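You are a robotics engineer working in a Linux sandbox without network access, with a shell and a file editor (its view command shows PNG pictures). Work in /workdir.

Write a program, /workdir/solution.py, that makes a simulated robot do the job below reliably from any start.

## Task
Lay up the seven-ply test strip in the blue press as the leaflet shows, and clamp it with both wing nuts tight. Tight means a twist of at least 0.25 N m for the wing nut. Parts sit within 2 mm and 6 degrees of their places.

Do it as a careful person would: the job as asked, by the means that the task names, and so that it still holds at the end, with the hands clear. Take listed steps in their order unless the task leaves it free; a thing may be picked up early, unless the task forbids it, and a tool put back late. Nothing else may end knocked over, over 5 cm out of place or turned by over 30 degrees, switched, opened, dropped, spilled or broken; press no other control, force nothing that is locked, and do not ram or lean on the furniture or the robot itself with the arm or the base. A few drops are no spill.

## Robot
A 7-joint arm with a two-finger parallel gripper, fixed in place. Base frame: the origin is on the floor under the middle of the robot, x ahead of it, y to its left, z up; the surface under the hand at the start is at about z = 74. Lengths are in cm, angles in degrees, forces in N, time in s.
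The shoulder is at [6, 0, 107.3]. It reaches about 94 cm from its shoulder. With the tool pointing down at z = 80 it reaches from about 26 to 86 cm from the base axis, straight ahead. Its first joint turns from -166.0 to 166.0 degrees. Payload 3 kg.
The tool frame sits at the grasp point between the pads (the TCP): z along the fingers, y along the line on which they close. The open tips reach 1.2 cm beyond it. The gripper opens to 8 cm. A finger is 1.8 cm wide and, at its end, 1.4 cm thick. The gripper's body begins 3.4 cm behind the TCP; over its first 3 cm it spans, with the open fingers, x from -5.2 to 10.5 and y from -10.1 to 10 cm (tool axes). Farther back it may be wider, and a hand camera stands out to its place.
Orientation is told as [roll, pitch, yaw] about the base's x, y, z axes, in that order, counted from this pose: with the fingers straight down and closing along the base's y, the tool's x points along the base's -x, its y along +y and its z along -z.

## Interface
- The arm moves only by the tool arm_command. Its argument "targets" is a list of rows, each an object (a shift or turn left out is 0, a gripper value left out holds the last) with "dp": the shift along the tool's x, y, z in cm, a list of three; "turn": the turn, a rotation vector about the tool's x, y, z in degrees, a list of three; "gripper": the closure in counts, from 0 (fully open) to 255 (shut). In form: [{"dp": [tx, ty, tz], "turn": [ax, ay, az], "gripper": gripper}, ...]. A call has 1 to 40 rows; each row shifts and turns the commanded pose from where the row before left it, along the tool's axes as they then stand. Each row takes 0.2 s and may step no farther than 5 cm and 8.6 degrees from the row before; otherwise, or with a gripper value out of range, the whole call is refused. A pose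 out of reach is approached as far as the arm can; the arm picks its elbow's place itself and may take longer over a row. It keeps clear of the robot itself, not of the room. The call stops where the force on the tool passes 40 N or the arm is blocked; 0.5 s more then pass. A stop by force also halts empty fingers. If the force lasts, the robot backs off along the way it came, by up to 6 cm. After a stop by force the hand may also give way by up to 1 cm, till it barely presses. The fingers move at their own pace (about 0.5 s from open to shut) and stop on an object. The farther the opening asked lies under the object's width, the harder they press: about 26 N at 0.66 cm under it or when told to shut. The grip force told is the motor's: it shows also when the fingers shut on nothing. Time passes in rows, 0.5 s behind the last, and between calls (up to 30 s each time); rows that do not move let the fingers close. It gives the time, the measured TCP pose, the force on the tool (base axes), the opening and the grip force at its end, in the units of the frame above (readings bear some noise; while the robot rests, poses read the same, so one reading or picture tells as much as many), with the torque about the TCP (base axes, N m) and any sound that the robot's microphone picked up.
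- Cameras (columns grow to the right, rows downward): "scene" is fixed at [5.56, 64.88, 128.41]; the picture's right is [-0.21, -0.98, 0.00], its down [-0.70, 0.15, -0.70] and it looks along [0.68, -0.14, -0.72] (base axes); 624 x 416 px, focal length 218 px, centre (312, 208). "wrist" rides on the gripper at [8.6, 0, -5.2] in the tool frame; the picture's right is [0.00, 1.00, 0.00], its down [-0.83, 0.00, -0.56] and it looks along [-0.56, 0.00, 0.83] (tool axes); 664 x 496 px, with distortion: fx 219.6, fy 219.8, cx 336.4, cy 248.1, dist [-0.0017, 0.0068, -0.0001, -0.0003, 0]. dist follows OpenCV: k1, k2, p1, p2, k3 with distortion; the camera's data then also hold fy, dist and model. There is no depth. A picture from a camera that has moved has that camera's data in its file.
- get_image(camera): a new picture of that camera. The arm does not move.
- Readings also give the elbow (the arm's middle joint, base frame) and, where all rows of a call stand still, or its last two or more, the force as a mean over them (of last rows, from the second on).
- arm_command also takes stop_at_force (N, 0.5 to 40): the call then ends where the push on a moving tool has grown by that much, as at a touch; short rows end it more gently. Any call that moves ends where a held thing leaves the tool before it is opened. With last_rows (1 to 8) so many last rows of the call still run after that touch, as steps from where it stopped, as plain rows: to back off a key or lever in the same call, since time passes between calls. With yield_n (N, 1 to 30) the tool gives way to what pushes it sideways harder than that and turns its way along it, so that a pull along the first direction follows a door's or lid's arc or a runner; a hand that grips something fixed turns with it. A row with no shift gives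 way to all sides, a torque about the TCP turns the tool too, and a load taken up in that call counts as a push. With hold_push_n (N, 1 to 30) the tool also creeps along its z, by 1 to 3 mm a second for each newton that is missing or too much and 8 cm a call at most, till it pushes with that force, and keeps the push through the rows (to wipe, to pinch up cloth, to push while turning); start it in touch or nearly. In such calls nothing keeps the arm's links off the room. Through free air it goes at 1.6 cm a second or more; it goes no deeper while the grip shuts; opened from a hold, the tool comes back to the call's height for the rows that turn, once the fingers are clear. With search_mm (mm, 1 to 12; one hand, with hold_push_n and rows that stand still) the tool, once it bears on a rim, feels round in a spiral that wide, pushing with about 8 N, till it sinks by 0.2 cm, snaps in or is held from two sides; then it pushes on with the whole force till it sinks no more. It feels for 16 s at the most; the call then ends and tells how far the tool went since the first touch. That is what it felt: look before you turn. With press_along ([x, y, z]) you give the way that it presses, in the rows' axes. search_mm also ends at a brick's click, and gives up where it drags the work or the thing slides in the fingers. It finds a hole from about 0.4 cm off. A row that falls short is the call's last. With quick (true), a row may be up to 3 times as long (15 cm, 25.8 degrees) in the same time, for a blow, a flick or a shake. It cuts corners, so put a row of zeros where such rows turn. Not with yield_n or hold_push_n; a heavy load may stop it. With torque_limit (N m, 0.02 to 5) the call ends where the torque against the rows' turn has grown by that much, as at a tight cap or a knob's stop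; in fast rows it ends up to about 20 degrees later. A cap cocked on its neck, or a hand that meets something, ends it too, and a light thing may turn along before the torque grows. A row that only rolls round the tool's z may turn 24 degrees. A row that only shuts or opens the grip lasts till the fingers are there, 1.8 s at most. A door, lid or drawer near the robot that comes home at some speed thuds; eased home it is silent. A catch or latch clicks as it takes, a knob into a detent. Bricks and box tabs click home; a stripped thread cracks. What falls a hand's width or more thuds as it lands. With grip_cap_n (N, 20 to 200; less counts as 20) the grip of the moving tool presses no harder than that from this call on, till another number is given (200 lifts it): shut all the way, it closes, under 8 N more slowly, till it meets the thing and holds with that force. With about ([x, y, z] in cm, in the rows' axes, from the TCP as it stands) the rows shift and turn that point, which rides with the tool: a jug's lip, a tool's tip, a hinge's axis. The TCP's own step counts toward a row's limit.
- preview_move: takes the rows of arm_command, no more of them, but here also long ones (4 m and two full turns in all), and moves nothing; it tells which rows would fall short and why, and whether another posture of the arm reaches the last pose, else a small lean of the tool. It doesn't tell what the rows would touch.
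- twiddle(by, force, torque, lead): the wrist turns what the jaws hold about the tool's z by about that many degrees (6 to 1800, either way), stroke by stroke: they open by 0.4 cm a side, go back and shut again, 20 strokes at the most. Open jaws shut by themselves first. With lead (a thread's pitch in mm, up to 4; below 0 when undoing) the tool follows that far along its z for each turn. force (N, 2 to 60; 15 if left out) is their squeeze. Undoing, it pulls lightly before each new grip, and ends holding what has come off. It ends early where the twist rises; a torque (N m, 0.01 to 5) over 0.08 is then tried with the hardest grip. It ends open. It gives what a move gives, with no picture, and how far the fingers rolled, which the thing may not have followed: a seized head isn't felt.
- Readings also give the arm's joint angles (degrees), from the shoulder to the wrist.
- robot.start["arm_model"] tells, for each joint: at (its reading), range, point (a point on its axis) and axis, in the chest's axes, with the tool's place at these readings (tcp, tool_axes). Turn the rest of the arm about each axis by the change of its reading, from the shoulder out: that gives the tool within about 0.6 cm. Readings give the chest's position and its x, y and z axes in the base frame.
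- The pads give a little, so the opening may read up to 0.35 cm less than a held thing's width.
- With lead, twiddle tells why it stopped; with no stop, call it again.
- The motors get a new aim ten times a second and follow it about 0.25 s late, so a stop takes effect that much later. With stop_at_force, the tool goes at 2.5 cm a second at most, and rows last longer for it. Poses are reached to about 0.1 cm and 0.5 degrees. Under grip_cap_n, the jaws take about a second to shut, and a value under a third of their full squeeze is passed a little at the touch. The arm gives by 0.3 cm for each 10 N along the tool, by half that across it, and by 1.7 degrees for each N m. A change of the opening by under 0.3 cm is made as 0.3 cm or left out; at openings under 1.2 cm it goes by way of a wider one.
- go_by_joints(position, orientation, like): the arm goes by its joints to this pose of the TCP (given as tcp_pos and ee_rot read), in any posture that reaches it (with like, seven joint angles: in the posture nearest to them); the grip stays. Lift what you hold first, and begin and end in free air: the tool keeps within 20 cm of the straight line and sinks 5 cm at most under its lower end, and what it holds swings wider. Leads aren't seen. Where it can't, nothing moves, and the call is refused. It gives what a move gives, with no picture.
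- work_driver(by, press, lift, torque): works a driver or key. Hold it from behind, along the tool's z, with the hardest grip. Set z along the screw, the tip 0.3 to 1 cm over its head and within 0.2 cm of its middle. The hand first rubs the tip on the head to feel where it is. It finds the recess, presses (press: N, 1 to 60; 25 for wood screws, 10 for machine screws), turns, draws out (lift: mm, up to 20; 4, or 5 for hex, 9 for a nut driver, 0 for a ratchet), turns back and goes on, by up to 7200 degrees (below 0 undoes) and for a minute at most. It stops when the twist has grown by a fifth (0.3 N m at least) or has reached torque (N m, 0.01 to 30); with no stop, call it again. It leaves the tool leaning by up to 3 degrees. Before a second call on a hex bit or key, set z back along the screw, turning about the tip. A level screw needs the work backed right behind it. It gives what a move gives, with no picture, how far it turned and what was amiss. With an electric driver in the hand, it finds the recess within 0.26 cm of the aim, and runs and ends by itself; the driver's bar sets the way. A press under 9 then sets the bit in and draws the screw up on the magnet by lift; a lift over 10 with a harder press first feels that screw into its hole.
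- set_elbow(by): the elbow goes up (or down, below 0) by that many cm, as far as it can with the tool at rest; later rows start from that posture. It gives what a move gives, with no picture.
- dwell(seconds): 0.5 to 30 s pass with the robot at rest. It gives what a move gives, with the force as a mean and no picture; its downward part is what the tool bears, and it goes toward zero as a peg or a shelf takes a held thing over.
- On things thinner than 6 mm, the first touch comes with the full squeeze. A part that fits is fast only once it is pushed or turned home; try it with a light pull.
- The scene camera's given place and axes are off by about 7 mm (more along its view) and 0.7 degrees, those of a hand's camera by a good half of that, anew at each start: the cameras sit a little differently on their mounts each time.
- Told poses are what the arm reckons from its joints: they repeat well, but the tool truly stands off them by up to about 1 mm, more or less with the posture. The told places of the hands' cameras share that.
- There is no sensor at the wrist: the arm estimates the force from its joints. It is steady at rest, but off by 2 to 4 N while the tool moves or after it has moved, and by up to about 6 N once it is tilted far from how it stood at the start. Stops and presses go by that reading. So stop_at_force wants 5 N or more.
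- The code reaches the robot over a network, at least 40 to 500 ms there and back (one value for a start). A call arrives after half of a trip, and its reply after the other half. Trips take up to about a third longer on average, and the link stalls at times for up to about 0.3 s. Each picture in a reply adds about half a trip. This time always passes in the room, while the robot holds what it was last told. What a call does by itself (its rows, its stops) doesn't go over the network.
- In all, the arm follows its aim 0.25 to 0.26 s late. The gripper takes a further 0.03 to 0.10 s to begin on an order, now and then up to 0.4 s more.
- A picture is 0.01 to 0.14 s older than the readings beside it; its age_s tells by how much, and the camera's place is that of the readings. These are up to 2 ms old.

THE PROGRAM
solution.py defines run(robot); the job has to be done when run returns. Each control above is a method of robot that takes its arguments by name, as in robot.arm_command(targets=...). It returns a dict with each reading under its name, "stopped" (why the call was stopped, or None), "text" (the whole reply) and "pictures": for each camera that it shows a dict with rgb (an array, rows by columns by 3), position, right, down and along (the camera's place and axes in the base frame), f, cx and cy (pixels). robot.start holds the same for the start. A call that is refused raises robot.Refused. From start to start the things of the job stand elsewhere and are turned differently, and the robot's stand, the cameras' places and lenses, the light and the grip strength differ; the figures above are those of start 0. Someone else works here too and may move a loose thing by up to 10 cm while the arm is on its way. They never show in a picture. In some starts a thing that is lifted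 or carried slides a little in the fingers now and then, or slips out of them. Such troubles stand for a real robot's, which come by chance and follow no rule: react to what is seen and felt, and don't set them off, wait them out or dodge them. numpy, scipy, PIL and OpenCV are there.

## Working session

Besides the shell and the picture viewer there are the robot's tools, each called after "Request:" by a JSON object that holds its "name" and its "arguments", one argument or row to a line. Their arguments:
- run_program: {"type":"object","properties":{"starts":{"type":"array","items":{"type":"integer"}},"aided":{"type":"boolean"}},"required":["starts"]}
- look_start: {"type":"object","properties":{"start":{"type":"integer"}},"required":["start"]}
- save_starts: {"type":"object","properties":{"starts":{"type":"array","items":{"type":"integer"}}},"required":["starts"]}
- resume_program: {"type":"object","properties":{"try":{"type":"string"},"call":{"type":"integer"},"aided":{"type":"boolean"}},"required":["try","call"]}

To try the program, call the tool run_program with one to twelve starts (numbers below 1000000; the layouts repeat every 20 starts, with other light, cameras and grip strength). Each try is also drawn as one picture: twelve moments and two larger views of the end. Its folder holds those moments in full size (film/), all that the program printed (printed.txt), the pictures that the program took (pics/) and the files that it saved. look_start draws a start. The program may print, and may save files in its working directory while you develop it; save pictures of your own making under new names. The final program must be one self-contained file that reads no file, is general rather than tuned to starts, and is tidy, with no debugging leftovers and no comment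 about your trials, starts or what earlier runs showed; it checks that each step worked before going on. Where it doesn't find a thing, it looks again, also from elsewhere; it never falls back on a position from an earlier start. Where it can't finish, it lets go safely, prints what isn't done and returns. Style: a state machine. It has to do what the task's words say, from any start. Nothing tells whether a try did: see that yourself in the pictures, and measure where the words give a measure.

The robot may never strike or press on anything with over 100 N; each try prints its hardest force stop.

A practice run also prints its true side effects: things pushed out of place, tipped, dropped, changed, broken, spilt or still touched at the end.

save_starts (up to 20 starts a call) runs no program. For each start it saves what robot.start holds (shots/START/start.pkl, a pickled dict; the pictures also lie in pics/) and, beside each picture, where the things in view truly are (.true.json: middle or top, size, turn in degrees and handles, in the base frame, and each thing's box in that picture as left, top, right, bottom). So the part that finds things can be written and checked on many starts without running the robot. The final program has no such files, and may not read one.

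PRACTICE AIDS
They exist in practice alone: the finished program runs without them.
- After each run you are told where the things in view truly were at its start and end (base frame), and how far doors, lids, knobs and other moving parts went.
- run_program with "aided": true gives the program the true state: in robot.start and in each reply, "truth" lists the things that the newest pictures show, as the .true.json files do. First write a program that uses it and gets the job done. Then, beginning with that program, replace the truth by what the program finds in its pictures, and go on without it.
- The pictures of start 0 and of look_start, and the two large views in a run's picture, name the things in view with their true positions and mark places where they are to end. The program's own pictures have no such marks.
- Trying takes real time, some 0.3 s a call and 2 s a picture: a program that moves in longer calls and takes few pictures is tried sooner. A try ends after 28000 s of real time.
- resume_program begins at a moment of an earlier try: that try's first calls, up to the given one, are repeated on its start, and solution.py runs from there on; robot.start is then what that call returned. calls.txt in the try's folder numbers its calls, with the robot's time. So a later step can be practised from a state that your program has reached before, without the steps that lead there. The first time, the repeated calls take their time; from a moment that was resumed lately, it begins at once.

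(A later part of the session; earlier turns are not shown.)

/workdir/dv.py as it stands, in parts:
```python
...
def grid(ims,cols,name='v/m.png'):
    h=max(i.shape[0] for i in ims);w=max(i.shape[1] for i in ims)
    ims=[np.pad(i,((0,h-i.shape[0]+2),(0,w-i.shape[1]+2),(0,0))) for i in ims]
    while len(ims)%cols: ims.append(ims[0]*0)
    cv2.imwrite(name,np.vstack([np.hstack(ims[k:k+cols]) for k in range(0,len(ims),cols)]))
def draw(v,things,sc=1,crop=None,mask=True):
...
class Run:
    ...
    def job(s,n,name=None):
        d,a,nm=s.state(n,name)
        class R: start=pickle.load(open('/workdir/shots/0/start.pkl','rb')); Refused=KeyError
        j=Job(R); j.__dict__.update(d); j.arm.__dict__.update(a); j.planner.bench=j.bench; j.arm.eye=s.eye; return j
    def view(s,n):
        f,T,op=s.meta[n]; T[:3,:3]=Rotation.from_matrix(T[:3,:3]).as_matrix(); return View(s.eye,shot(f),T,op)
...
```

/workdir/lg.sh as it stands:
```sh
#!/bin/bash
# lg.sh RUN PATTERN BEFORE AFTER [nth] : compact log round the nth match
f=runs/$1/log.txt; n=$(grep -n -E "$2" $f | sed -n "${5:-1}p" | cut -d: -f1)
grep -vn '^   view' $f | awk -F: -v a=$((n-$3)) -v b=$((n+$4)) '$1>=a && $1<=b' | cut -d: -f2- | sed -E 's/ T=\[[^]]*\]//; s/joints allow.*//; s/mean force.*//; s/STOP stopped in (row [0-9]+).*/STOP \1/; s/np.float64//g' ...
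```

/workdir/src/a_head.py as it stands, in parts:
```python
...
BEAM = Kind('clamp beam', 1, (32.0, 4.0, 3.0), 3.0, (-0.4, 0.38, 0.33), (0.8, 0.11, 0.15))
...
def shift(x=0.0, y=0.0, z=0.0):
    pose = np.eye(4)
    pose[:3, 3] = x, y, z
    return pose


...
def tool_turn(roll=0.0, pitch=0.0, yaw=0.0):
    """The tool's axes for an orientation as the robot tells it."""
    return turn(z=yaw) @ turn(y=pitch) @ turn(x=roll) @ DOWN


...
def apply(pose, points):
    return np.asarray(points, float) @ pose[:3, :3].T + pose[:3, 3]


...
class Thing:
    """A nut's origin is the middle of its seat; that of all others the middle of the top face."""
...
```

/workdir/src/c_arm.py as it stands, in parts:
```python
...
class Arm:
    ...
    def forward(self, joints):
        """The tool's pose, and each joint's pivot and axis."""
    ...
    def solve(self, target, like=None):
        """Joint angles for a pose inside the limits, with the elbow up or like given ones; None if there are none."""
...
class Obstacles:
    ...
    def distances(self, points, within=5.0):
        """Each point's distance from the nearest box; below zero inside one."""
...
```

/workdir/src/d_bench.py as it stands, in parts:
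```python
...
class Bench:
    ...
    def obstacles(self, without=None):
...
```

```bash
cd /workdir && grep -h "STOP" runs/022_start*/log.txt | sed -E 's/.*STOP //; s/row [0-9]+/row N/; s/[0-9]+(\.[0-9]+)?/N/g' | cut -c1-110 | sort | uniq -c | sort -rn | head; grep -E "#(496|562|599) " runs/022_start9/log.txt | cut -c1-420
```

```text
    347 stopped in row N: the force on the tool changed by as much as was asked; the commanded pose now lies on the ro
     36 stopped in row N: the torque grew by the amount asked; the commanded pose is now the measured one joints allow
      4 stopped in row N: the force on the tool passed its limit at N N (the readings are from after the stop); the co
      3 stopped in row N: the held thing left the tool; the commanded pose is now the measured one joints allow a turn
      3 stopped in row N: it sank and bears again, or is held from two sides; the commanded pose is now the measured o
      1 the held thing left the tool; the commanded pose is now the measured one stopped: the held thing left the tool
      1 stopped in row N: the arm was blocked (hand on something outside); the commanded pose is now the measured one 
   #496 arm t=934 p=[40.58, 24.64, 75.37] r=[-0.9, -3.4, 69.9] F=[0.3, 0.3, 1.6] T=[0.07, 0.08, 0.16] w=5.29 g=23 STOP stopped in row 5: the force on the tool changed by as much as was asked; the commanded pose now lies on the row's line, as far along as the tool got joints allow a turn about the tool's z of: [200.0, -230.0] | stopped in row 5: the force on the tool changed by as much as was asked; the commanded pose
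   #562 arm t=1080 p=[40.48, 24.63, 75.34] r=[-0.5, -1.2, 70.1] F=[-1.4, -0.1, -0.2] T=[0.08, -0.2, 0.11] w=5.31 g=23 STOP stopped in row 5: the force on the tool passed its limit at 40 N (the readings are from after the stop); the commanded pose is now the measured one joints allow a turn about the tool's z of: [200.0, -220.0] | stops so far: 1, the hardest at 40 N | stopped in row 5: the force on the tool passed it
   #599 arm t=1165 p=[38.95, 22.04, 75.59] r=[-0.3, -31.7, 51.1] F=[-0.1, -0.2, 1.2] T=[-0.05, 0.14, 0.12] w=6.91 g=0 STOP stopped in row 4: the force on the tool passed its limit at 40 N (the readings are from after the stop); the commanded pose is now the measured one joints allow a turn about the tool's z of: [300.0, -130.0] | stops so far: 2, the hardest at 40 N | stopped in row 4: the force on the tool passed it
```

```bash
cd /workdir && W=200 ./lg.sh 022_start16 'TROUBLE' 14 30 1 | grep -v "go_ " | cut -c1-200
```

```text
  locate [ 77.52 -51.2   76.14  -0.07   0.03  78.85] 1.0 [(0, 0), (40, 1.0), (15, 1.0), (33, 1.0), (0, 0)]
   #218 arm t=409 p=[77.6, -51.19, 87.61] r=[-0.1, 40.0, 138.5] F=[-0.6, -1.5, 3.6] w=0.00 g=20  
   #219 arm t=410 p=[77.52, -51.2, 78.57] r=[-0.1, 40.0, 138.5] F=[-0.2, -2.7, 1.7] w=0.00 g=20  
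   #220 arm t=414 p=[77.6, -51.26, 77.63] r=[-0.2, 40.3, 138.4] F=[0.0, -2.9, 7.5] w=0.00 g=20  
   #221 arm t=418 p=[77.04, -48.62, 78.17] r=[-0.2, 40.4, 138.2] F=[1.2, -0.3, 1.3] w=0.00 g=20 STOP row 13
   #222 arm t=420 p=[77.03, -48.62, 87.58] r=[-0.2, 40.4, 138.2] F=[-0.6, -2.6, 3.0] w=0.00 g=20  
== choose [8 laid] after call 222 t=420 cpu=95
  grip core veneer 25.14 (array([ 78.74, -39.53,  76.47, -16.79, -22.5 , -98.15]), 5.9)
== approach [8 laid] after call 222 t=420 cpu=98
   #224 arm t=431 p=[78.71, -39.54, 87.64] r=[6.3, -23.9, -101.1] F=[-0.9, -1.9, 0.5] w=5.96 g=0  
  locate [ 77.12 -48.57  76.14   0.01   0.    76.6 ] 0.5361111111111111 [(0, 0), (40, 0.0), (15, 0.93), (40, 0.68), (0, 0)]
  TROUBLE the core veneer is not where it was
== recover [8 laid] after call 225 t=431 cpu=98
   #226 dwe t=432 p=[78.71, -39.54, 87.63] r=[6.3, -23.9, -101.1] F=[-1.0, -1.9, 0.5] w=5.96 g=0  
== search [8 laid] after call 226 t=432 cpu=98
   #227 arm t=433 p=[78.71, -39.54, 87.63] r=[6.3, -23.9, -101.1] F=[-0.9, -1.9, 0.5] w=7.97 g=0  
  spot core veneer 0.98 1.00 [ 78.14 -48.99  76.14   0.22   0.45  78.81]
  spot core veneer 0.86 1.00 [ 78.14 -48.99  76.14   0.23   0.46  78.81]
  spot core veneer 0.65 1.00 [ 78.14 -48.99  76.14   0.22   0.46  78.81]
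  spot core veneer 0.60 0.26 [ 77.29 -49.75  77.91  30.92  26.38  71.72]
  spot core veneer 0.51 1.00 [ 78.14 -48.99  76.14   0.23   0.46  78.81]
  spot core veneer 0.50 1.00 [ 78.14 -48.99  76.14   0.21   0.45  78.81]
  spot core veneer 0.33 1.00 [ 78.14 -48.98  76.14   0.22   0.45  78.81]
  spot core veneer 0.30 1.00 [ 78.14 -48.99  76.14   0.24   0.46  78.81]
== choose [8 laid] after call 233 t=440 cpu=104
  grip core veneer inf None
  grip core veneer 26.65 (array([ 80.17, -38.78,  76.71, -20.78,   5.61,  79.72]), 6.6)
== drag [8 laid] after call 233 t=440 cpu=116
   #235 arm t=461 p=[78.15, -48.99, 87.56] r=[0.0, -27.9, -41.3] F=[-2.0, -2.4, 2.3] w=7.97 g=0  
  locate [ 78.12 -48.98  76.12   0.24   0.43  78.77] 1.0 [(14, 1.0), (0, 0), (15, 1.0), (40, 1.0), (0, 0)]
```

```bash
cd /workdir && grep -n -E "^== (drag|recover|park)|TROUBLE|stock|  grip core|  grip face" runs/022_start16/log.txt | cut -c1-420; grep -E "#221 " runs/022_start16/log.txt | cut -c1-500; ls runs/022_start16
```

```text
74:== take_stock [0 laid] after call 32 t=64 cpu=23
86:  stock [('press', [49.2, -14.4, 75.0]), ('cross', [65.0, 22.5, 76.1]), ('cross', [56.8, 22.1, 76.1]), ('cross', [56.3, 31.3, 76.1]), ('cross', [64.6, 31.7, 76.1]), ('face ', [69.5, -49.3, 76.2]), ('cross', [65.4, 13.3, 76.1]), ('cross', [48.0, 30.9, 76.1]), ('cross', [48.4, 21.7, 76.1]), ('cross', [57.1, 12.9, 76.1]), ('cross', [48.8, 12.6, 76.1]), ('clamp', [58.1, -10.8, 77.1]), ('core ', [77.6, -51.2, 76.1]), (
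88:  grip face veneer 0.13 (array([ 53.1 , -48.04,  76.47,   0.01,  -0.03,  78.26]), 6.6)
254:  grip core veneer 0.13 (array([ 61.2 , -49.42,  76.49,  -0.01,  -0.03,  79.73]), 6.6)
420:  grip core veneer inf None
421:  grip core veneer inf None
422:  grip core veneer inf None
423:  grip core veneer inf None
424:  grip core veneer inf None
425:  grip core veneer inf None
426:  grip core veneer inf None
427:  grip core veneer 24.86 (array([ 80.24, -37.77,  76.35,   1.61, -16.4 , -99.85]), 6.6)
428:== drag [8 laid] after call 214 t=370 cpu=94
440:  grip core veneer 25.14 (array([ 78.74, -39.53,  76.47, -16.79, -22.5 , -98.15]), 5.9)
447:  TROUBLE the core veneer is not where it was
448:== recover [8 laid] after call 225 t=431 cpu=98
470:  grip core veneer inf None
471:  grip core veneer 26.65 (array([ 80.17, -38.78,  76.71, -20.78,   5.61,  79.72]), 6.6)
472:== drag [8 laid] after call 233 t=440 cpu=116
484:  grip core veneer 26.73 (array([ 80.18, -38.92,  76.72,  -5.41, -21.97, -98.42]), 6.6)
504:== park [8 laid] after call 251 t=490 cpu=124
510:  grip core veneer 0.13 (array([ 61.2 , -49.42,  76.49,  -0.01,  -0.03,  79.73]), 6.6)
679:  grip face veneer 0.99 (array([  69.81,  -47.87,   76.61,   -7.03,   -5.87, -101.29]), 6.6)
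790:== park [14 laid] after call 408 t=728 cpu=137
828:  TROUBLE the clamp beam does not go over the stud
829:== recover [14 laid] after call 432 t=788 cpu=138
856:  TROUBLE the clamp beam does not lie right
857:== recover [14 laid] after call 449 t=834 cpu=138
1019:== park [17 laid] after call 525 t=951 cpu=165
1115:== park [18 laid] after call 577 t=1033 cpu=176
   #221 arm t=418 p=[77.04, -48.62, 78.17] r=[-0.2, 40.4, 138.2] F=[1.2, -0.3, 1.3] T=[0.16, 0.23, -0.21] w=0.00 g=20 STOP stopped in row 13: the arm was blocked (hand on something outside); the commanded pose is now the measured one joints allow a turn about the tool's z of: [320.0, -70.0] | the forearm leant on something, up to 32 N | stops so far: 1 | stopped in row 13: the arm was blocked (hand on something outside); the commanded pose is now the measured one
calls.txt
film
film.png
log.txt
pics
printed.txt
solution.py
states.pkl
```

View /workdir/runs/022_start16/film.png

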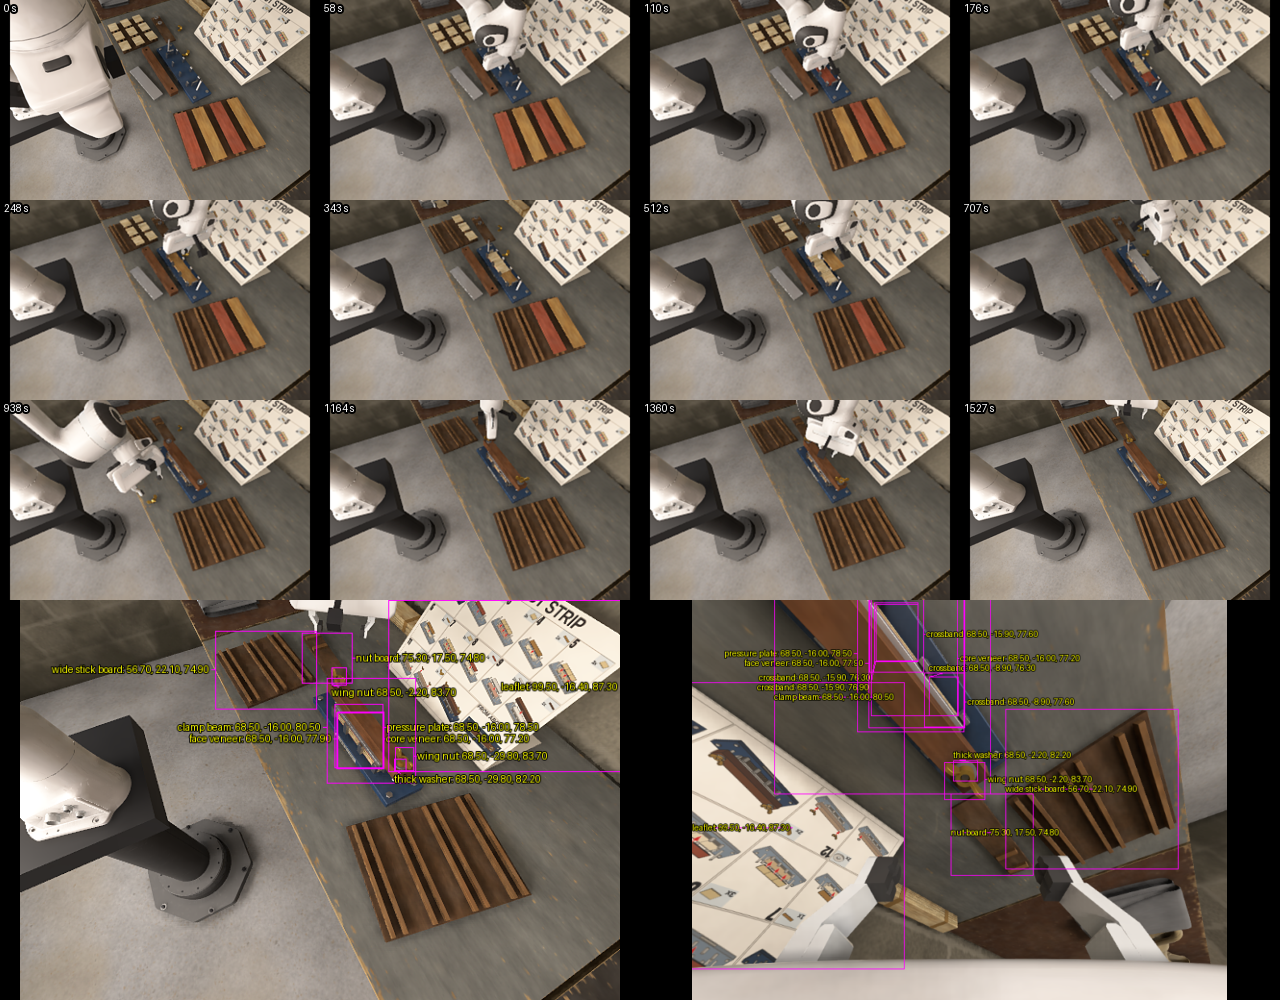

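```bash
cd /workdir && grep -l "leant" runs/0*/log.txt | tr '\n' ' '; echo; grep -h -o -E "#[0-9]+ .{0,70}|the [a-z ]+ leant[^|]*" runs/02[012]*/log.txt | grep -B1 leant | cut -c1-150 | head -20; grep -h -o -E "\| [a-z][^|]{5,60}" runs/02[012]*/log.txt | sed -E 's/[0-9]+(\.[0-9]+)?/N/g' | sort | uniq -c | sort -rn | head -20
cat > t5.py <<'EOF'
from dv import *
r=Run('022_start16'); j=r.job(214,'drag'); arm=j.arm
T=shift(77.04,-48.62,77.65)@tool_turn(-0.2,40.4,138.2); q=arm.solve(T); print(q)
_,piv,ax=arm.forward(q); print(piv[3],piv[5],piv[6],ax[5])
ob=j.bench.obstacles(j.part)
for s in (-8,0,8):
    L=np.linspace(piv[3],piv[5],9)+s*ax[5]
    print(s,ob.distances(L,20),L[:,2]-74)
print(apply(j.bench.press.pose,[[13.8,0,7.6],[-13.8,0,7.6]]))
EOF
python t5.py
```

```text
runs/022_start16/log.txt 
#221 arm t=418 p=[77.04, -48.62, 78.17] r=[-0.2, 40.4, 138.2] F=[1.2, -0.3,
the forearm leant on something, up to 32 N 
   2220 | joints allow a turn about the tool's z of: [N, -N]
    308 | stops so far: N
    221 | stopped in row N: the force on the tool changed by as much a
    215 | stopped in row N: the force on the tool changed by as much as
     95 | joints allow a turn about the tool's z of: [N, -N] 
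     50 | stopped in row N: the torque grew by the amount asked; the c
     34 | stops so far: N, the hardest at N N
     24 | stops so far: N 
      5 | stopped in row N: it sank and bears again, or is held from tw
      4 | stops so far: N, the hardest at N N 
      4 | joints allow a turn about the tool's z of: [N, N]
      3 | the tool went since the first touch: [N, N, -N] 
      3 | stopped in row N: the held thing left the tool; the commanded
      2 | the tool went since the first touch: [N, -N, N] 
      2 | stopped in row N: the force on the tool passed its limit at N
      2 | stopped in row N: the force on the tool passed its limit at 
      1 | the tool went since the first touch: [N, -N, -N] 
      1 | the tool went since the first touch: [-N, -N, N] 
      1 | the tool went since the first touch: [-N, -N, -N] 
      1 | the forearm leant on something, up to N N 
[ -36.12   73.37    0.     59.28  -26.27    7.88 -149.62]
[ 32.38 -19.24 108.43] [ 59.71 -39.18  88.48] [ 72.18 -44.31  85.27] [ 0.29  0.9  -0.33]
-8 [20.   20.   20.   20.   20.   20.   20.   17.88 15.55] [37.03 34.54 32.04 29.55 27.06 24.56 22.07 19.58 17.09]
0 [20.   20.   20.   20.   20.   20.   17.84 15.24 12.89] [34.43 31.93 29.44 26.95 24.45 21.96 19.47 16.97 14.48]
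8 [20.   20.   20.   20.   20.   16.91 13.84 10.58  6.62] [31.82 29.33 26.84 24.34 21.85 19.36 16.86 14.37 11.88]
[[ 68.52  -2.25  83.46]
 [ 68.51 -29.85  83.46]]
```

```bash
cd /workdir && sed -n 806,905p runs/022_start16/log.txt | grep -v '^   view' | grep -v ' pic$' | sed -E 's/joints allow.*//; s/mean force.*//; s/STOP stopped in (row [0-9]+: .{0,30}).*/STOP \1/; s/np.float64//g' | grep -v "go_ " | cut -c1-190
```

```text
  locate [ 58.14 -10.85  77.     0.56   0.41  90.82] 0.9357142857142857 [(12, 1.0), (76, 1.0), (12, 1.0), (76, 1.0), (28, 0.68)]
== grasp [14 laid] after call 417 t=739 cpu=138
   #418 arm t=741 p=[58.22, -15.45, 77.13] r=[0.0, 0.0, 90.9] F=[-0.6, 0.0, 1.7] T=[-0.02, 0.01, -0.05] w=5.39 g=0  
   #419 arm t=742 p=[58.19, -15.44, 77.12] r=[0.0, 0.0, 91.0] F=[-0.1, -0.5, 1.3] T=[0.26, 0.21, 0.08] w=3.98 g=25  
   #420 arm t=744 p=[58.16, -15.45, 87.63] r=[0.1, 0.2, 90.9] F=[-0.8, -0.2, -4.0] T=[-0.14, -0.07, -0.07] w=3.98 g=25  
== carry [14 laid] after call 420 t=744 cpu=138
  in hand [ 0.21 -0.01  0.04 -0.01 -5.36  0.62] 0.45 [(0, 0), (15, 1.0), (0, 0), (14, 0.29), (14, 0.07)]
== mount [14 laid] after call 422 t=745 cpu=138
   #423 arm t=746 p=[68.52, -20.74, 87.12] r=[-0.2, 0.0, 90.4] F=[-6.2, -1.2, -0.9] T=[-0.01, 0.17, 1.06] w=4.21 g=25  
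   #424 arm t=747 p=[68.6, -20.77, 87.2] r=[-0.4, 0.1, 89.7] F=[-3.9, -0.6, -1.5] T=[-0.07, 0.16, 0.56] w=4.26 g=25  
   #425 arm t=748 p=[68.61, -20.77, 87.21] r=[-0.3, 0.0, 89.5] F=[-4.6, -0.7, -0.3] T=[-0.01, 0.14, 0.71] w=4.27 g=25  
   #426 arm t=749 p=[68.62, -20.78, 87.15] r=[-0.2, -0.1, 89.5] F=[-3.3, -3.1, -0.5] T=[0.26, 0.35, 0.78] w=4.27 g=25  
   #427 arm t=750 p=[68.6, -20.74, 87.19] r=[-0.5, -0.1, 89.5] F=[-4.3, -1.6, -2.0] T=[0.15, 0.09, 0.59] w=4.27 g=25  
   #428 arm t=751 p=[68.62, -20.74, 87.21] r=[-0.3, -0.2, 89.5] F=[-5.1, -1.6, -1.2] T=[0.12, 0.11, 0.69] w=4.27 g=25  
   #429 arm t=753 p=[68.62, -20.7, 85.1] r=[-0.3, 0.0, 89.6] F=[-2.4, -2.0, 0.2] T=[0.3, 0.15, 0.36] w=4.27 g=24 STOP row 7: the force on the tool changed 
   #430 arm t=770 p=[68.78, -21.2, 85.09] r=[-0.5, -0.1, 92.9] F=[0.9, 3.5, 5.0] T=[0.12, 0.26, 0.24] w=4.14 g=25  
   #431 arm t=772 p=[68.65, -21.27, 85.1] r=[-0.3, -0.1, 92.8] F=[-2.2, 1.9, 1.0] T=[0.1, 0.17, 0.13] w=4.14 g=25 STOP row 3: the force on the tool changed 
   #432 arm t=788 p=[69.11, -21.48, 85.14] r=[-0.2, 0.0, 97.5] F=[-2.3, 6.9, 6.8] T=[-0.19, 0.45, 0.45] w=4.00 g=25  
  let go [-0.87  0.    9.16 -0.2  -0.01  7.33]
  TROUBLE the clamp beam does not go over the stud
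== recover [14 laid] after call 432 t=788 cpu=138
   #433 dwe t=790 p=[69.1, -21.5, 85.14] r=[-0.2, 0.0, 97.5] F=[-2.2, 6.7, 6.9] T=[-0.19, 0.46, 0.45] w=4.00 g=25  
   #434 arm t=790 p=[68.89, -21.78, 87.18] r=[-0.1, 0.3, 97.2] F=[-3.0, 0.8, -3.3] T=[-0.17, 0.27, 0.48] w=4.00 g=25  
== carry [14 laid] after call 434 t=790 cpu=138
  in hand [-0.12 -0.03  0.13 -1.29 17.67 -4.8 ] 0.54 [(12, 0.83), (23, 0.35), (0, 0), (30, 0.63), (31, 0.35)]
== mount [14 laid] after call 436 t=792 cpu=138
   #437 arm t=793 p=[68.54, -20.77, 87.11] r=[0.0, -0.1, 90.6] F=[-5.6, -3.4, -1.7] T=[-0.05, 0.23, 0.88] w=4.21 g=25  
   #438 arm t=794 p=[68.55, -20.74, 87.2] r=[-0.4, -0.1, 90.1] F=[-4.1, -0.9, -1.4] T=[-0.05, 0.3, 0.71] w=4.23 g=24  
   #439 arm t=794 p=[68.61, -20.7, 87.17] r=[-0.4, -0.2, 89.8] F=[-2.1, -1.8, 0.3] T=[0.01, 0.36, 0.54] w=4.26 g=26  
   #440 arm t=796 p=[68.63, -20.69, 87.15] r=[-0.4, -0.2, 89.9] F=[-4.4, -0.8, 0.3] T=[0.06, 0.18, 0.5] w=4.26 g=24  
   #441 arm t=796 p=[68.56, -20.7, 87.12] r=[-0.5, -0.3, 89.6] F=[-2.4, 0.5, -1.8] T=[-0.02, 0.45, 0.5] w=4.26 g=25  
   #442 arm t=797 p=[68.62, -20.67, 87.15] r=[-0.5, -0.1, 89.7] F=[-4.3, -0.3, 0.0] T=[0.05, 0.12, 0.51] w=4.26 g=24  
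   #443 arm t=800 p=[68.63, -20.76, 85.18] r=[-0.1, -0.4, 90.0] F=[-5.3, -3.4, 0.4] T=[0.32, -0.07, 0.41] w=4.26 g=25 STOP row 7: the force on the tool changed 
   #444 arm t=816 p=[69.06, -21.02, 85.08] r=[-0.5, -0.4, 94.1] F=[-2.7, 3.5, 4.8] T=[-0.03, 0.31, 0.64] w=4.14 g=25  
   #445 arm t=818 p=[69.04, -21.05, 85.07] r=[-0.1, -0.4, 94.0] F=[-1.1, 2.7, 0.8] T=[-0.03, 0.27, 0.25] w=4.14 g=25 STOP row 3: the force on the tool changed 
   #446 arm t=831 p=[69.46, -21.05, 82.17] r=[1.0, -5.1, 97.8] F=[-0.3, -0.2, -1.3] T=[0.1, -0.13, 0.09] w=4.05 g=25 STOP row 3: it sank and bears again, or is
  let go [-0.45 -0.32  6.6   1.35 -5.02  7.67]
== release [14 laid] after call 446 t=831 cpu=138
   #447 arm t=832 p=[69.47, -21.05, 82.19] r=[1.0, -5.1, 97.8] F=[-0.9, -0.4, 0.2] T=[0.09, -0.1, -0.06] w=5.15 g=0  
   #448 arm t=834 p=[69.4, -21.04, 87.53] r=[1.0, -5.1, 97.8] F=[-1.6, -0.3, 0.2] T=[0.05, 0.03, 0.02] w=5.15 g=0  
== inspect [14 laid] after call 448 t=834 cpu=138
  placed clamp beam [ 0.2   0.05  0.02 -0.   -0.05  0.46] [(12, 0.33), (40, 0.1), (10, 0.0), (15, 0.0), (30, 0.13)]
  TROUBLE the clamp beam does not lie right
== recover [14 laid] after call 449 t=834 cpu=138
   #450 dwe t=835 p=[69.42, -21.04, 87.54] r=[1.0, -5.1, 97.8] F=[-1.6, -0.1, 0.2] T=[0.01, 0.01, 0.01] w=5.15 g=0  
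== search [14 laid] after call 450 t=835 cpu=138
   #451 arm t=836 p=[69.42, -21.04, 87.54] r=[1.0, -5.1, 97.8] F=[-1.6, -0.1, 0.2] T=[0.01, 0.02, 0.01] w=7.99 g=0  
  spot clamp beam 0.66 0.82 [ 68.49 -15.54  82.1    0.69   1.   100.33]
  spot clamp beam 0.56 0.17 [ 68.56 -13.36  79.5  -13.26 -10.48  95.29]
  spot clamp beam 0.54 0.83 [ 68.49 -15.54  82.1    0.69   1.01 100.33]
  spot clamp beam 0.52 0.26 [ 69.65 -15.71  79.45 -11.64   3.61  96.01]
  spot clamp beam 0.51 0.42 [ 68.25 -15.65  81.17  -4.27   1.01 101.33]
  spot clamp beam 0.49 0.29 [ 69.02 -18.16  78.27  10.18  12.13  99.95]
  spot clamp beam 0.49 0.82 [ 68.49 -15.54  82.1    0.7    1.01 100.34]
  spot clamp beam 0.47 0.16 [ 70.28 -16.74  78.4   31.88  34.14  85.38]
== choose [14 laid] after call 457 t=843 cpu=146
  grip clamp beam 0.12 (array([ 69.3 , -20.07,  81.41,   0.69,   1.01, 100.33]), 5.4)
== approach [14 laid] after call 457 t=843 cpu=147
   #459 arm t=858 p=[69.29, -20.08, 87.57] r=[1.1, 0.3, 100.3] F=[-0.7, -0.2, -0.4] T=[0.04, 0.0, -0.05] w=5.40 g=0  
  locate [ 68.47 -15.62  82.01   0.76   0.92 100.33] 0.9303030303030303 [(12, 0.83), (40, 1.0), (12, 1.0), (40, 1.0), (22, 0.82)]
   #461 arm t=858 p=[69.31, -20.12, 85.0] r=[-0.1, -0.2, 100.3] F=[-0.6, 0.7, 1.0] T=[-0.04, -0.02, 0.09] w=5.40 g=0  
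  locate [ 68.45 -15.62  82.01  -0.16  -0.01 100.31] 0.8159247482776895 [(12, 0.42), (74, 0.99), (12, 1.0), (74, 1.0), (34, 0.68)]
== grasp [14 laid] after call 462 t=858 cpu=147
   #463 arm t=861 p=[69.27, -20.14, 81.41] r=[0.0, -0.2, 100.3] F=[-0.4, 0.9, 1.5] T=[0.0, 0.01, 0.13] w=5.40 g=0  
   #464 arm t=862 p=[69.29, -20.13, 81.42] r=[0.0, -0.2, 100.3] F=[-0.6, 1.1, 1.3] T=[-0.05, 0.0, 0.13] w=3.99 g=25  
   #465 arm t=864 p=[69.26, -20.18, 87.6] r=[0.0, 0.1, 100.3] F=[-1.0, -0.8, -4.2] T=[-0.01, -0.14, -0.07] w=3.99 g=25  
== carry [14 laid] after call 465 t=864 cpu=147
  in hand [-0.01  0.    0.    0.22 -0.17 -0.01] 0.94 [(0, 0), (11, 1.0), (0, 0), (11, 1.0), (16, 0.81)]
== mount [14 laid] after call 467 t=865 cpu=147
   #468 arm t=866 p=[68.51, -20.65, 86.27] r=[0.1, -0.1, 90.1] F=[-0.1, -1.2, -1.0] T=[-0.04, 0.05, -0.05] w=3.99 g=25  
   #469 arm t=867 p=[68.5, -20.65, 86.3] r=[-0.1, -0.1, 89.7] F=[0.1, 0.2, -3.7] T=[-0.08, 0.07, 0.0] w=3.99 g=25  
   #470 arm t=868 p=[68.52, -20.68, 86.27] r=[0.3, 0.0, 90.0] F=[0.3, -1.3, -2.2] T=[0.05, 0.1, -0.05] w=3.99 g=25  
   #471 arm t=871 p=[68.58, -20.63, 81.51] r=[0.1, -0.1, 89.9] F=[-1.7, -0.3, -2.6] T=[-0.03, -0.13, -0.03] w=3.99 g=25  
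   #472 arm t=871 p=[68.56, -20.63, 81.51] r=[0.1, -0.1, 89.9] F=[-1.8, -0.3, -2.7] T=[-0.03, -0.14, -0.03] w=3.99 g=24  
  let go [ 0.02 -0.06  6.34  0.1  -0.07 -0.09]
```

```bash
cd /workdir && for d in runs/021_start* runs/022_start*; do echo -n "$d: "; awk '/^== carry \[14 laid\]/{f=1} /^== (mount|park|recover)/{f=0} f&&/in hand/{print}' $d/log.txt | grep -v "  *$" | grep "(" | head -2 | sed -E 's/ +/ /g' | tr '\n' ' ' | cut -c1-200; awk '/^== mount \[14 laid\]/{f=1} f&&/ g=/{match($0,/ g=[0-9]+/); print substr($0,RSTART,RLENGTH); exit}' $d/log.txt; done; sed -n '/^def remeasure/,$p' src/b_vision.py
```

```text
runs/021_start10:  in hand [-0.01 -0.05 -0.06 -0.01 -0.05 -0.14] 0.96 [(0, 0), (15, 1.0), (0, 0), (15, 0.87), (16, 1.0)] 
 g=29
runs/021_start11:  in hand [ 0.02 -0.1 0.01 0.12 0.04 0.11] 0.92 [(0, 0), (16, 1.0), (0, 0), (16, 0.75), (12, 1.0)] 
 g=32
runs/021_start12:  in hand [-0.01 0.08 -0.05 -0.01 -0.19 0.19] 0.86 [(0, 0), (14, 1.0), (0, 0), (15, 0.93), (11, 0.64)] 
 g=42
runs/021_start13: runs/021_start14: runs/021_start15: runs/021_start2:  in hand [-0.01 0.05 -0.05 0.09 0.13 0.17] 0.9 [(0, 0), (9, 1.0), (0, 0), (10, 0.7), (16, 1.0)] 
 g=29
runs/021_start3: runs/021_start4: runs/021_start7:  in hand [-0.03 0.02 -0.08 0.11 0.54 0.08] 0.9 [(0, 0), (12, 1.0), (0, 0), (14, 0.93), (14, 0.79)] 
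 g=40
runs/021_start8: runs/021_start9: runs/022_start0:  in hand [-0.02 0.02 -0.03 0.21 0.19 0.13] 0.94 [(0, 0), (11, 1.0), (0, 0), (11, 1.0), (11, 0.82)] 
 g=25
runs/022_start1:  in hand [-0.04 -0.04 -0.05 0.09 -0.13 -0.09] 0.95 [(0, 0), (15, 1.0), (0, 0), (15, 0.93), (14, 0.93)] 
 g=30
runs/022_start14:  in hand [ 0. -0.01 -0.12 0.01 0.21 0.03] 1.0 [(0, 0), (7, 1.0), (0, 0), (6, 1.0), (0, 0)] 
 g=42
runs/022_start16:  in hand [ 0.21 -0.01 0.04 -0.01 -5.36 0.62] 0.45 [(0, 0), (15, 1.0), (0, 0), (14, 0.29), (14, 0.07)]  in hand [-0.12 -0.03 0.13 -1.29 17.67 -4.8 ] 0.54 [(12, 0.83), (23, 0.35), (0, 0), (30, 0.63), (3
 g=25
runs/022_start17:  in hand [-0.07 0.01 -0.01 -0.07 0.32 0.03] 0.94 [(0, 0), (12, 0.92), (0, 0), (14, 1.0), (12, 0.92)] 
 g=40
runs/022_start18:  in hand [ 0.01 -0.03 -0.06 0.09 -0.34 -0.09] 0.94 [(0, 0), (12, 1.0), (0, 0), (12, 1.0), (12, 0.83)] 
 g=44
runs/022_start19:  in hand [ 0. 0.02 -0.07 0.04 -0.01 0.24] 0.96 [(0, 0), (15, 0.93), (0, 0), (15, 0.93), (14, 1.0)] 
 g=37
runs/022_start3:  in hand [-0.1 -0.15 -0.08 0.17 -0.09 -0.22] 0.9 [(0, 0), (18, 0.78), (0, 0), (16, 1.0), (12, 0.92)] 
 g=44
runs/022_start4:  in hand [-0.05 0.07 -0.01 0.16 -0.07 0.31] 0.92 [(0, 0), (12, 1.0), (0, 0), (13, 1.0), (16, 0.75)] 
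 g=34
runs/022_start5:  in hand [ 0.03 -0.11 0. 0.04 0.31 -0.28] 0.91 [(0, 0), (14, 0.93), (0, 0), (14, 1.0), (10, 0.8)] 
 g=37
runs/022_start6:  in hand [ 0. -0.02 -0.03 0.02 -0.13 -0.11] 0.97 [(0, 0), (14, 1.0), (0, 0), (12, 1.0), (13, 0.92)] 
 g=38
runs/022_start9:  in hand [-0.02 0.07 -0.03 0. 0.91 0.42] 0.82 [(0, 0), (11, 0.91), (0, 0), (11, 1.0), (9, 0.56)] 
 g=22
def remeasure(thing, views, freedom, reaches=(8, 6, 4, 3, 2, 2)):
    """The thing as the pictures show it near its known pose."""
    if thing.kind is NUT:
        return NutFit(views, thing.middle).improve(thing.pose, freedom)
    fitted = copy(thing)
    refine([fitted], views, freedom, reaches)
    return fitted


def fit_held(part, view):
    """The pose of a part in the hand, which may have slid or pivoted between the pads."""
    if part.kind is NUT:
        slid_only, turned = (remeasure(part, [view], (0.1, 0.1, 0.1) + (angle,) * 3) for angle in (0.01, 5))
        return turned if turned.score > slid_only.score + 0.02 else slid_only
    part.held, part.tint = True, view.tint_of(part)
    held, fits = inv(view.tool) @ part.pose, [remeasure(part, [view], IN_HAND, (4, 3, 2, 2))]
    for x, z, pitch in ((0, 0, 0), (0.7, 0, 0), (-0.7, 0, 0), (0, 0.5, 0), (0, 0, 8), (0, 0, -8), (0, 0, 18), (0, 0, -18)):
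        if fits[-1].score > 0.88:
            break
        part.pose = view.tool @ shift(x, 0, z) @ turn(y=pitch) @ held
        fit = remeasure(part, [view], IN_HAND, (14, 10, 6, 4, 3, 2))
        fits += [fit] * (fit.ends or not x)
    return max(fits, key=lambda fit: fit.score + 0.06 * (fit is fits[0]))


def fit_fallen(rough, views):
    """The pose of a part that may lie at any slope."""
    pitch = 12 if rough.kind.size[0] > 10 else 24
    fits = [remeasure(Thing(rough.kind, rough.pose @ turn(*slope, 0)), views, FALLEN, (12, 9, 6, 4, 3, 2))
            for slope in ((0, 0), (28, 0), (-28, 0), (0, pitch), (0, -pitch))]
    return remeasure(max(fits, key=lambda fit: fit.score + fit.weakest), views, FALLEN)
```

```bash
cd /workdir && cat > t5.py <<'EOF'
from dv import *
r=Run('022_start16'); j=r.job(420,'carry'); arm=j.arm
ims=[]
for n in (417,422,436,467):
    v=r.view(n); ims.append(draw(v,[Thing(BEAM,v.tool@j.held)] if n!=417 else [],1,None,False).copy())
grid(ims,2)
EOF
python t5.py; grep -E "#42[0-3] " runs/022_start16/log.txt | cut -c1-200
```

```text
   #420 arm t=744 p=[58.16, -15.45, 87.63] r=[0.1, 0.2, 90.9] F=[-0.8, -0.2, -4.0] T=[-0.14, -0.07, -0.07] w=3.98 g=25  joints allow a turn about the tool's z of: [260.0, -140.0] | stops so far: 1
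   #421 go_ t=745 p=[68.41, -20.62, 87.5] r=[0.6, 0.1, 91.9] F=[-7.2, 0.9, -2.2] T=[-0.11, 0.11, 0.91] w=4.14 g=25  stops so far: 1
   #422 pic
   #423 arm t=746 p=[68.52, -20.74, 87.12] r=[-0.2, 0.0, 90.4] F=[-6.2, -1.2, -0.9] T=[-0.01, 0.17, 1.06] w=4.21 g=25  joints allow a turn about the tool's z of: [250.0, -130.0] | stops so far: 1
```

View /workdir/v/m.png

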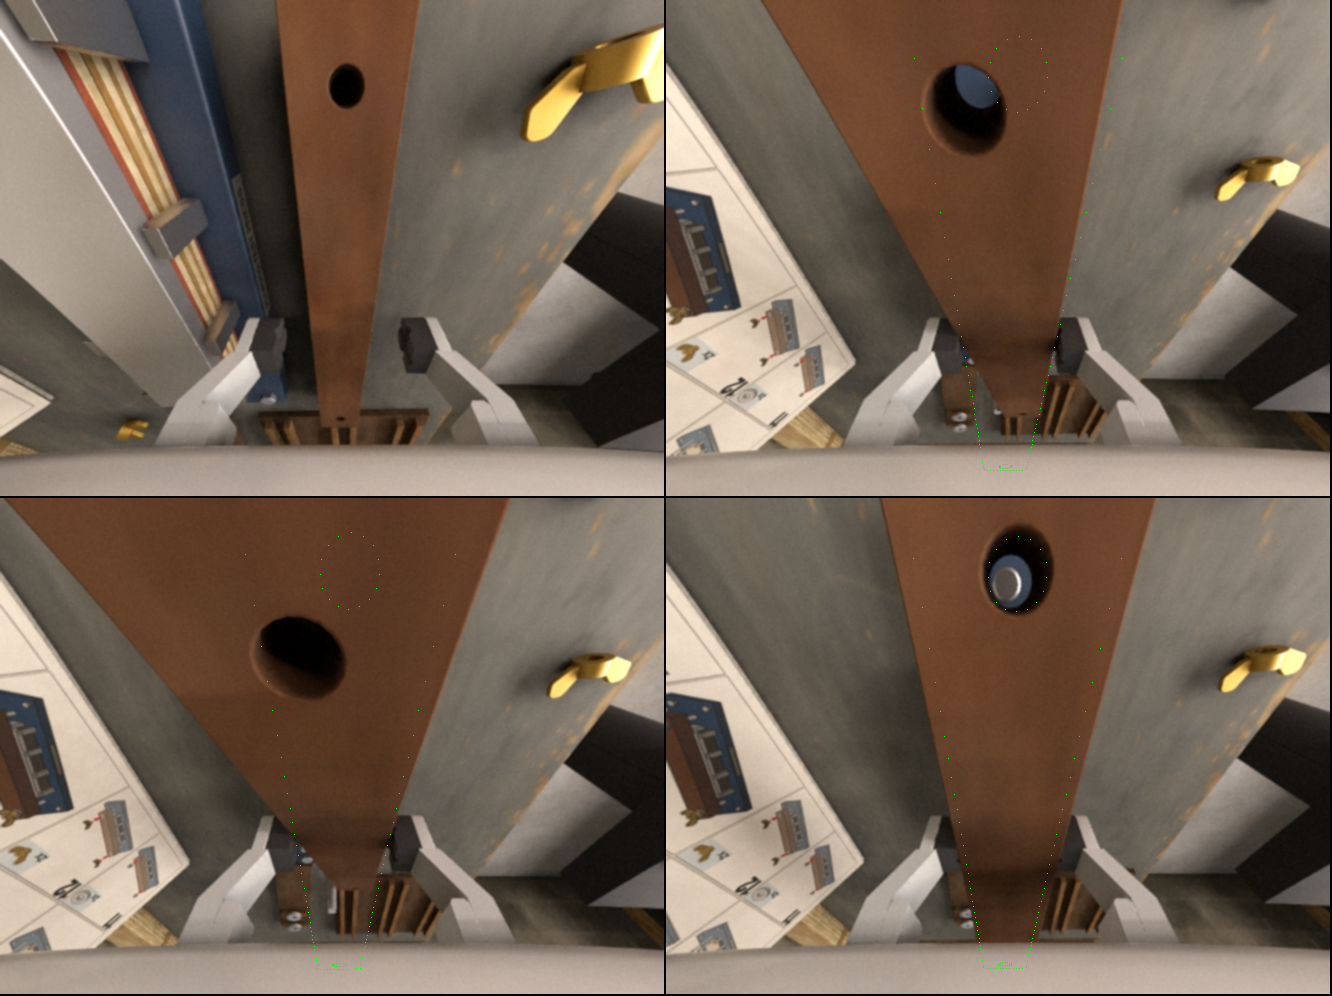

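```bash
cd /workdir && W=170 ./lg.sh 022_start3 'TROUBLE' 22 62 1 | grep -v "go_ " | cut -c1-170
```

```text
   #258 arm t=482 p=[54.44, 31.07, 87.59] r=[0.2, 0.0, 90.8] F=[2.6, -0.5, 0.3] w=6.60 g=0  
  locate [54.43 31.02 76.16 -0.03  0.   90.6 ] 1.0 [(15, 1.0), (21, 1.0), (0, 0), (21, 1.0), (0, 0)]
   #260 arm t=484 p=[54.47, 31.06, 79.96] r=[0.2, 0.0, 90.8] F=[1.8, -0.2, 2.9] w=6.60 g=0  
  locate [54.43 31.04 76.14 -0.36 -0.1  90.6 ] 1.0 [(30, 1.0), (42, 1.0), (0, 0), (42, 1.0), (0, 0)]
== grasp [10 laid] after call 261 t=484 cpu=54
   #262 arm t=486 p=[54.39, 31.06, 76.48] r=[0.1, 0.0, 90.8] F=[1.9, -0.5, 2.6] w=6.60 g=0  
   #263 arm t=488 p=[54.38, 31.05, 76.48] r=[0.1, 0.0, 90.8] F=[2.1, -0.7, 2.9] w=5.08 g=44  
   #264 arm t=490 p=[54.42, 31.0, 87.61] r=[0.2, 0.0, 90.8] F=[2.9, 0.9, 0.9] w=5.07 g=44  
== carry [10 laid] after call 264 t=490 cpu=54
  in hand [-0.07 -0.08 -0.03  0.5   0.21 -0.87] 0.94 [(15, 1.0), (3, 1.0), (30, 0.83), (2, 1.0), (0, 0)]
== lay [10 laid] after call 266 t=493 cpu=54
   #267 arm t=495 p=[58.6, -6.46, 80.71] r=[0.1, -0.1, 90.2] F=[1.5, -0.7, -0.2] w=5.07 g=44  
   #268 arm t=497 p=[58.57, -6.48, 78.97] r=[0.1, -0.1, 90.1] F=[1.6, -0.2, 1.6] w=5.07 g=43 STOP row 4
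  let go [-0.34  0.02  2.82 -0.    0.11 -0.06]
  TROUBLE the crossband 2 of ply 6 does not go in
== recover [10 laid] after call 268 t=497 cpu=54
   #269 dwe t=498 p=[58.57, -6.48, 78.97] r=[0.1, -0.1, 90.1] F=[1.7, -0.2, 1.8] w=5.07 g=44  
   #270 arm t=500 p=[58.57, -6.49, 87.49] r=[0.1, -0.1, 90.1] F=[0.2, -1.2, 0.0] w=5.07 g=43  
== carry [10 laid] after call 270 t=500 cpu=54
  in hand [-0.02 -0.06  0.01  0.47  0.13 -0.76] 0.96 [(15, 1.0), (3, 1.0), (30, 0.87), (2, 1.0), (0, 0)]
== lay [10 laid] after call 272 t=501 cpu=54
   #273 arm t=502 p=[58.61, -6.53, 80.75] r=[0.0, -0.1, 90.1] F=[1.3, -0.5, 0.6] w=5.07 g=43  
   #274 arm t=504 p=[58.57, -6.5, 78.74] r=[0.1, -0.1, 90.1] F=[0.4, 0.1, 1.8] w=5.07 g=44  
  let go [-0.35  0.02  2.58 -0.    0.24 -0.06]
== butt [10 laid] after call 274 t=504 cpu=54
   #275 arm t=505 p=[58.58, -6.5, 78.74] r=[0.1, -0.1, 90.0] F=[2.5, -0.5, 1.5] w=5.58 g=0  
   #276 arm t=507 p=[58.58, -6.5, 78.74] r=[0.2, -0.1, 90.1] F=[3.3, -0.4, 0.2] w=5.07 g=44  
   #277 arm t=509 p=[58.56, -6.01, 78.73] r=[0.2, -0.1, 90.0] F=[4.0, -4.5, 0.9] w=5.07 g=44 STOP row 9
  butted [ 0.14  0.03  2.57  0.1   0.24 -0.16]
== release [10 laid] after call 277 t=509 cpu=54
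   #278 arm t=510 p=[58.56, -6.01, 78.72] r=[0.2, -0.1, 90.0] F=[3.8, -3.0, 0.8] w=6.17 g=0  
   #279 arm t=512 p=[58.54, -6.0, 87.58] r=[0.2, -0.1, 90.0] F=[1.6, -1.6, -0.4] w=6.17 g=0  
== inspect [10 laid] after call 279 t=512 cpu=54
   #281 arm t=515 p=[58.58, -3.79, 87.63] r=[0.2, -0.1, 90.0] F=[0.6, -2.1, 2.6] w=0.00 g=34  
   #282 arm t=516 p=[58.63, -3.75, 82.07] r=[0.2, -0.1, 90.0] F=[3.0, 0.3, 1.0] w=0.00 g=34  
   #283 arm t=518 p=[58.58, -3.72, 79.68] r=[0.2, -0.1, 90.0] F=[3.6, -0.6, 0.4] w=0.00 g=34  
   #284 arm t=522 p=[58.6, -3.73, 78.96] r=[0.2, -0.1, 90.0] F=[4.5, -0.6, 1.9] w=0.00 g=34 STOP row 17
  sound -0.03
   #285 arm t=523 p=[58.54, -3.71, 87.56] r=[0.1, -0.1, 90.0] F=[3.0, -1.2, 1.1] w=0.00 g=34  
== tick_off [10 laid] after call 285 t=523 cpu=54
== choose [11 laid] after call 285 t=523 cpu=54
  grip crossband 0.01 (array([54.14, 40.28, 76.44,  0.  ,  0.01, 89.67]), 6.6)
== approach [11 laid] after call 285 t=523 cpu=55
   #287 arm t=528 p=[54.13, 40.26, 87.63] r=[0.1, 0.0, 89.5] F=[1.4, -2.5, 0.5] w=6.61 g=0  
  locate [54.1  40.21 76.18 -0.01  0.01 89.7 ] 1.0 [(15, 1.0), (21, 1.0), (0, 0), (21, 1.0), (0, 0)]
   #289 arm t=529 p=[54.15, 40.21, 80.0] r=[0.0, 0.0, 89.5] F=[0.5, -0.5, -0.2] w=6.61 g=0  
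  locate [54.11 40.24 76.15 -0.1  -0.08 89.69] 1.0 [(30, 1.0), (42, 1.0), (0, 0), (42, 1.0), (0, 0)]
== grasp [11 laid] after call 290 t=529 cpu=55
   #291 arm t=532 p=[54.15, 40.25, 76.46] r=[0.1, 0.0, 89.5] F=[2.8, 0.0, 2.3] w=6.61 g=0  
   #292 arm t=533 p=[54.15, 40.25, 76.47] r=[0.1, 0.0, 89.5] F=[2.9, -0.2, 2.1] w=5.07 g=44  
   #293 arm t=535 p=[54.07, 40.21, 87.56] r=[0.1, 0.0, 89.5] F=[1.5, -0.6, 0.7] w=5.07 g=43  
== carry [11 laid] after call 293 t=535 cpu=55
  in hand [-0.13  0.06 -0.08  0.4  -0.08 -0.47] 0.88 [(15, 0.87), (2, 1.0), (30, 0.9), (2, 1.0), (0, 0)]
== lay [11 laid] after call 295 t=539 cpu=55
   #296 arm t=541 p=[58.62, -12.59, 80.69] r=[0.2, -0.1, -90.0] F=[1.7, 0.9, 1.0] w=5.07 g=44  
   #297 arm t=543 p=[58.55, -12.62, 79.01] r=[0.1, 0.0, -90.3] F=[0.7, -1.1, 0.2] w=5.07 g=44 STOP row 4
  let go [ -6.66   0.04   2.93   0.12  -0.   179.93]
  TROUBLE the crossband 3 of ply 6 does not go in
== recover [11 laid] after call 297 t=543 cpu=55
   #298 dwe t=544 p=[58.56, -12.62, 79.0] r=[0.1, 0.0, -90.2] F=[1.2, -1.1, -0.5] w=5.07 g=44  
   #299 arm t=546 p=[58.54, -12.66, 87.58] r=[0.1, 0.0, -90.4] F=[2.3, -1.2, -0.3] w=5.07 g=44  
== carry [11 laid] after call 299 t=546 cpu=55
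```

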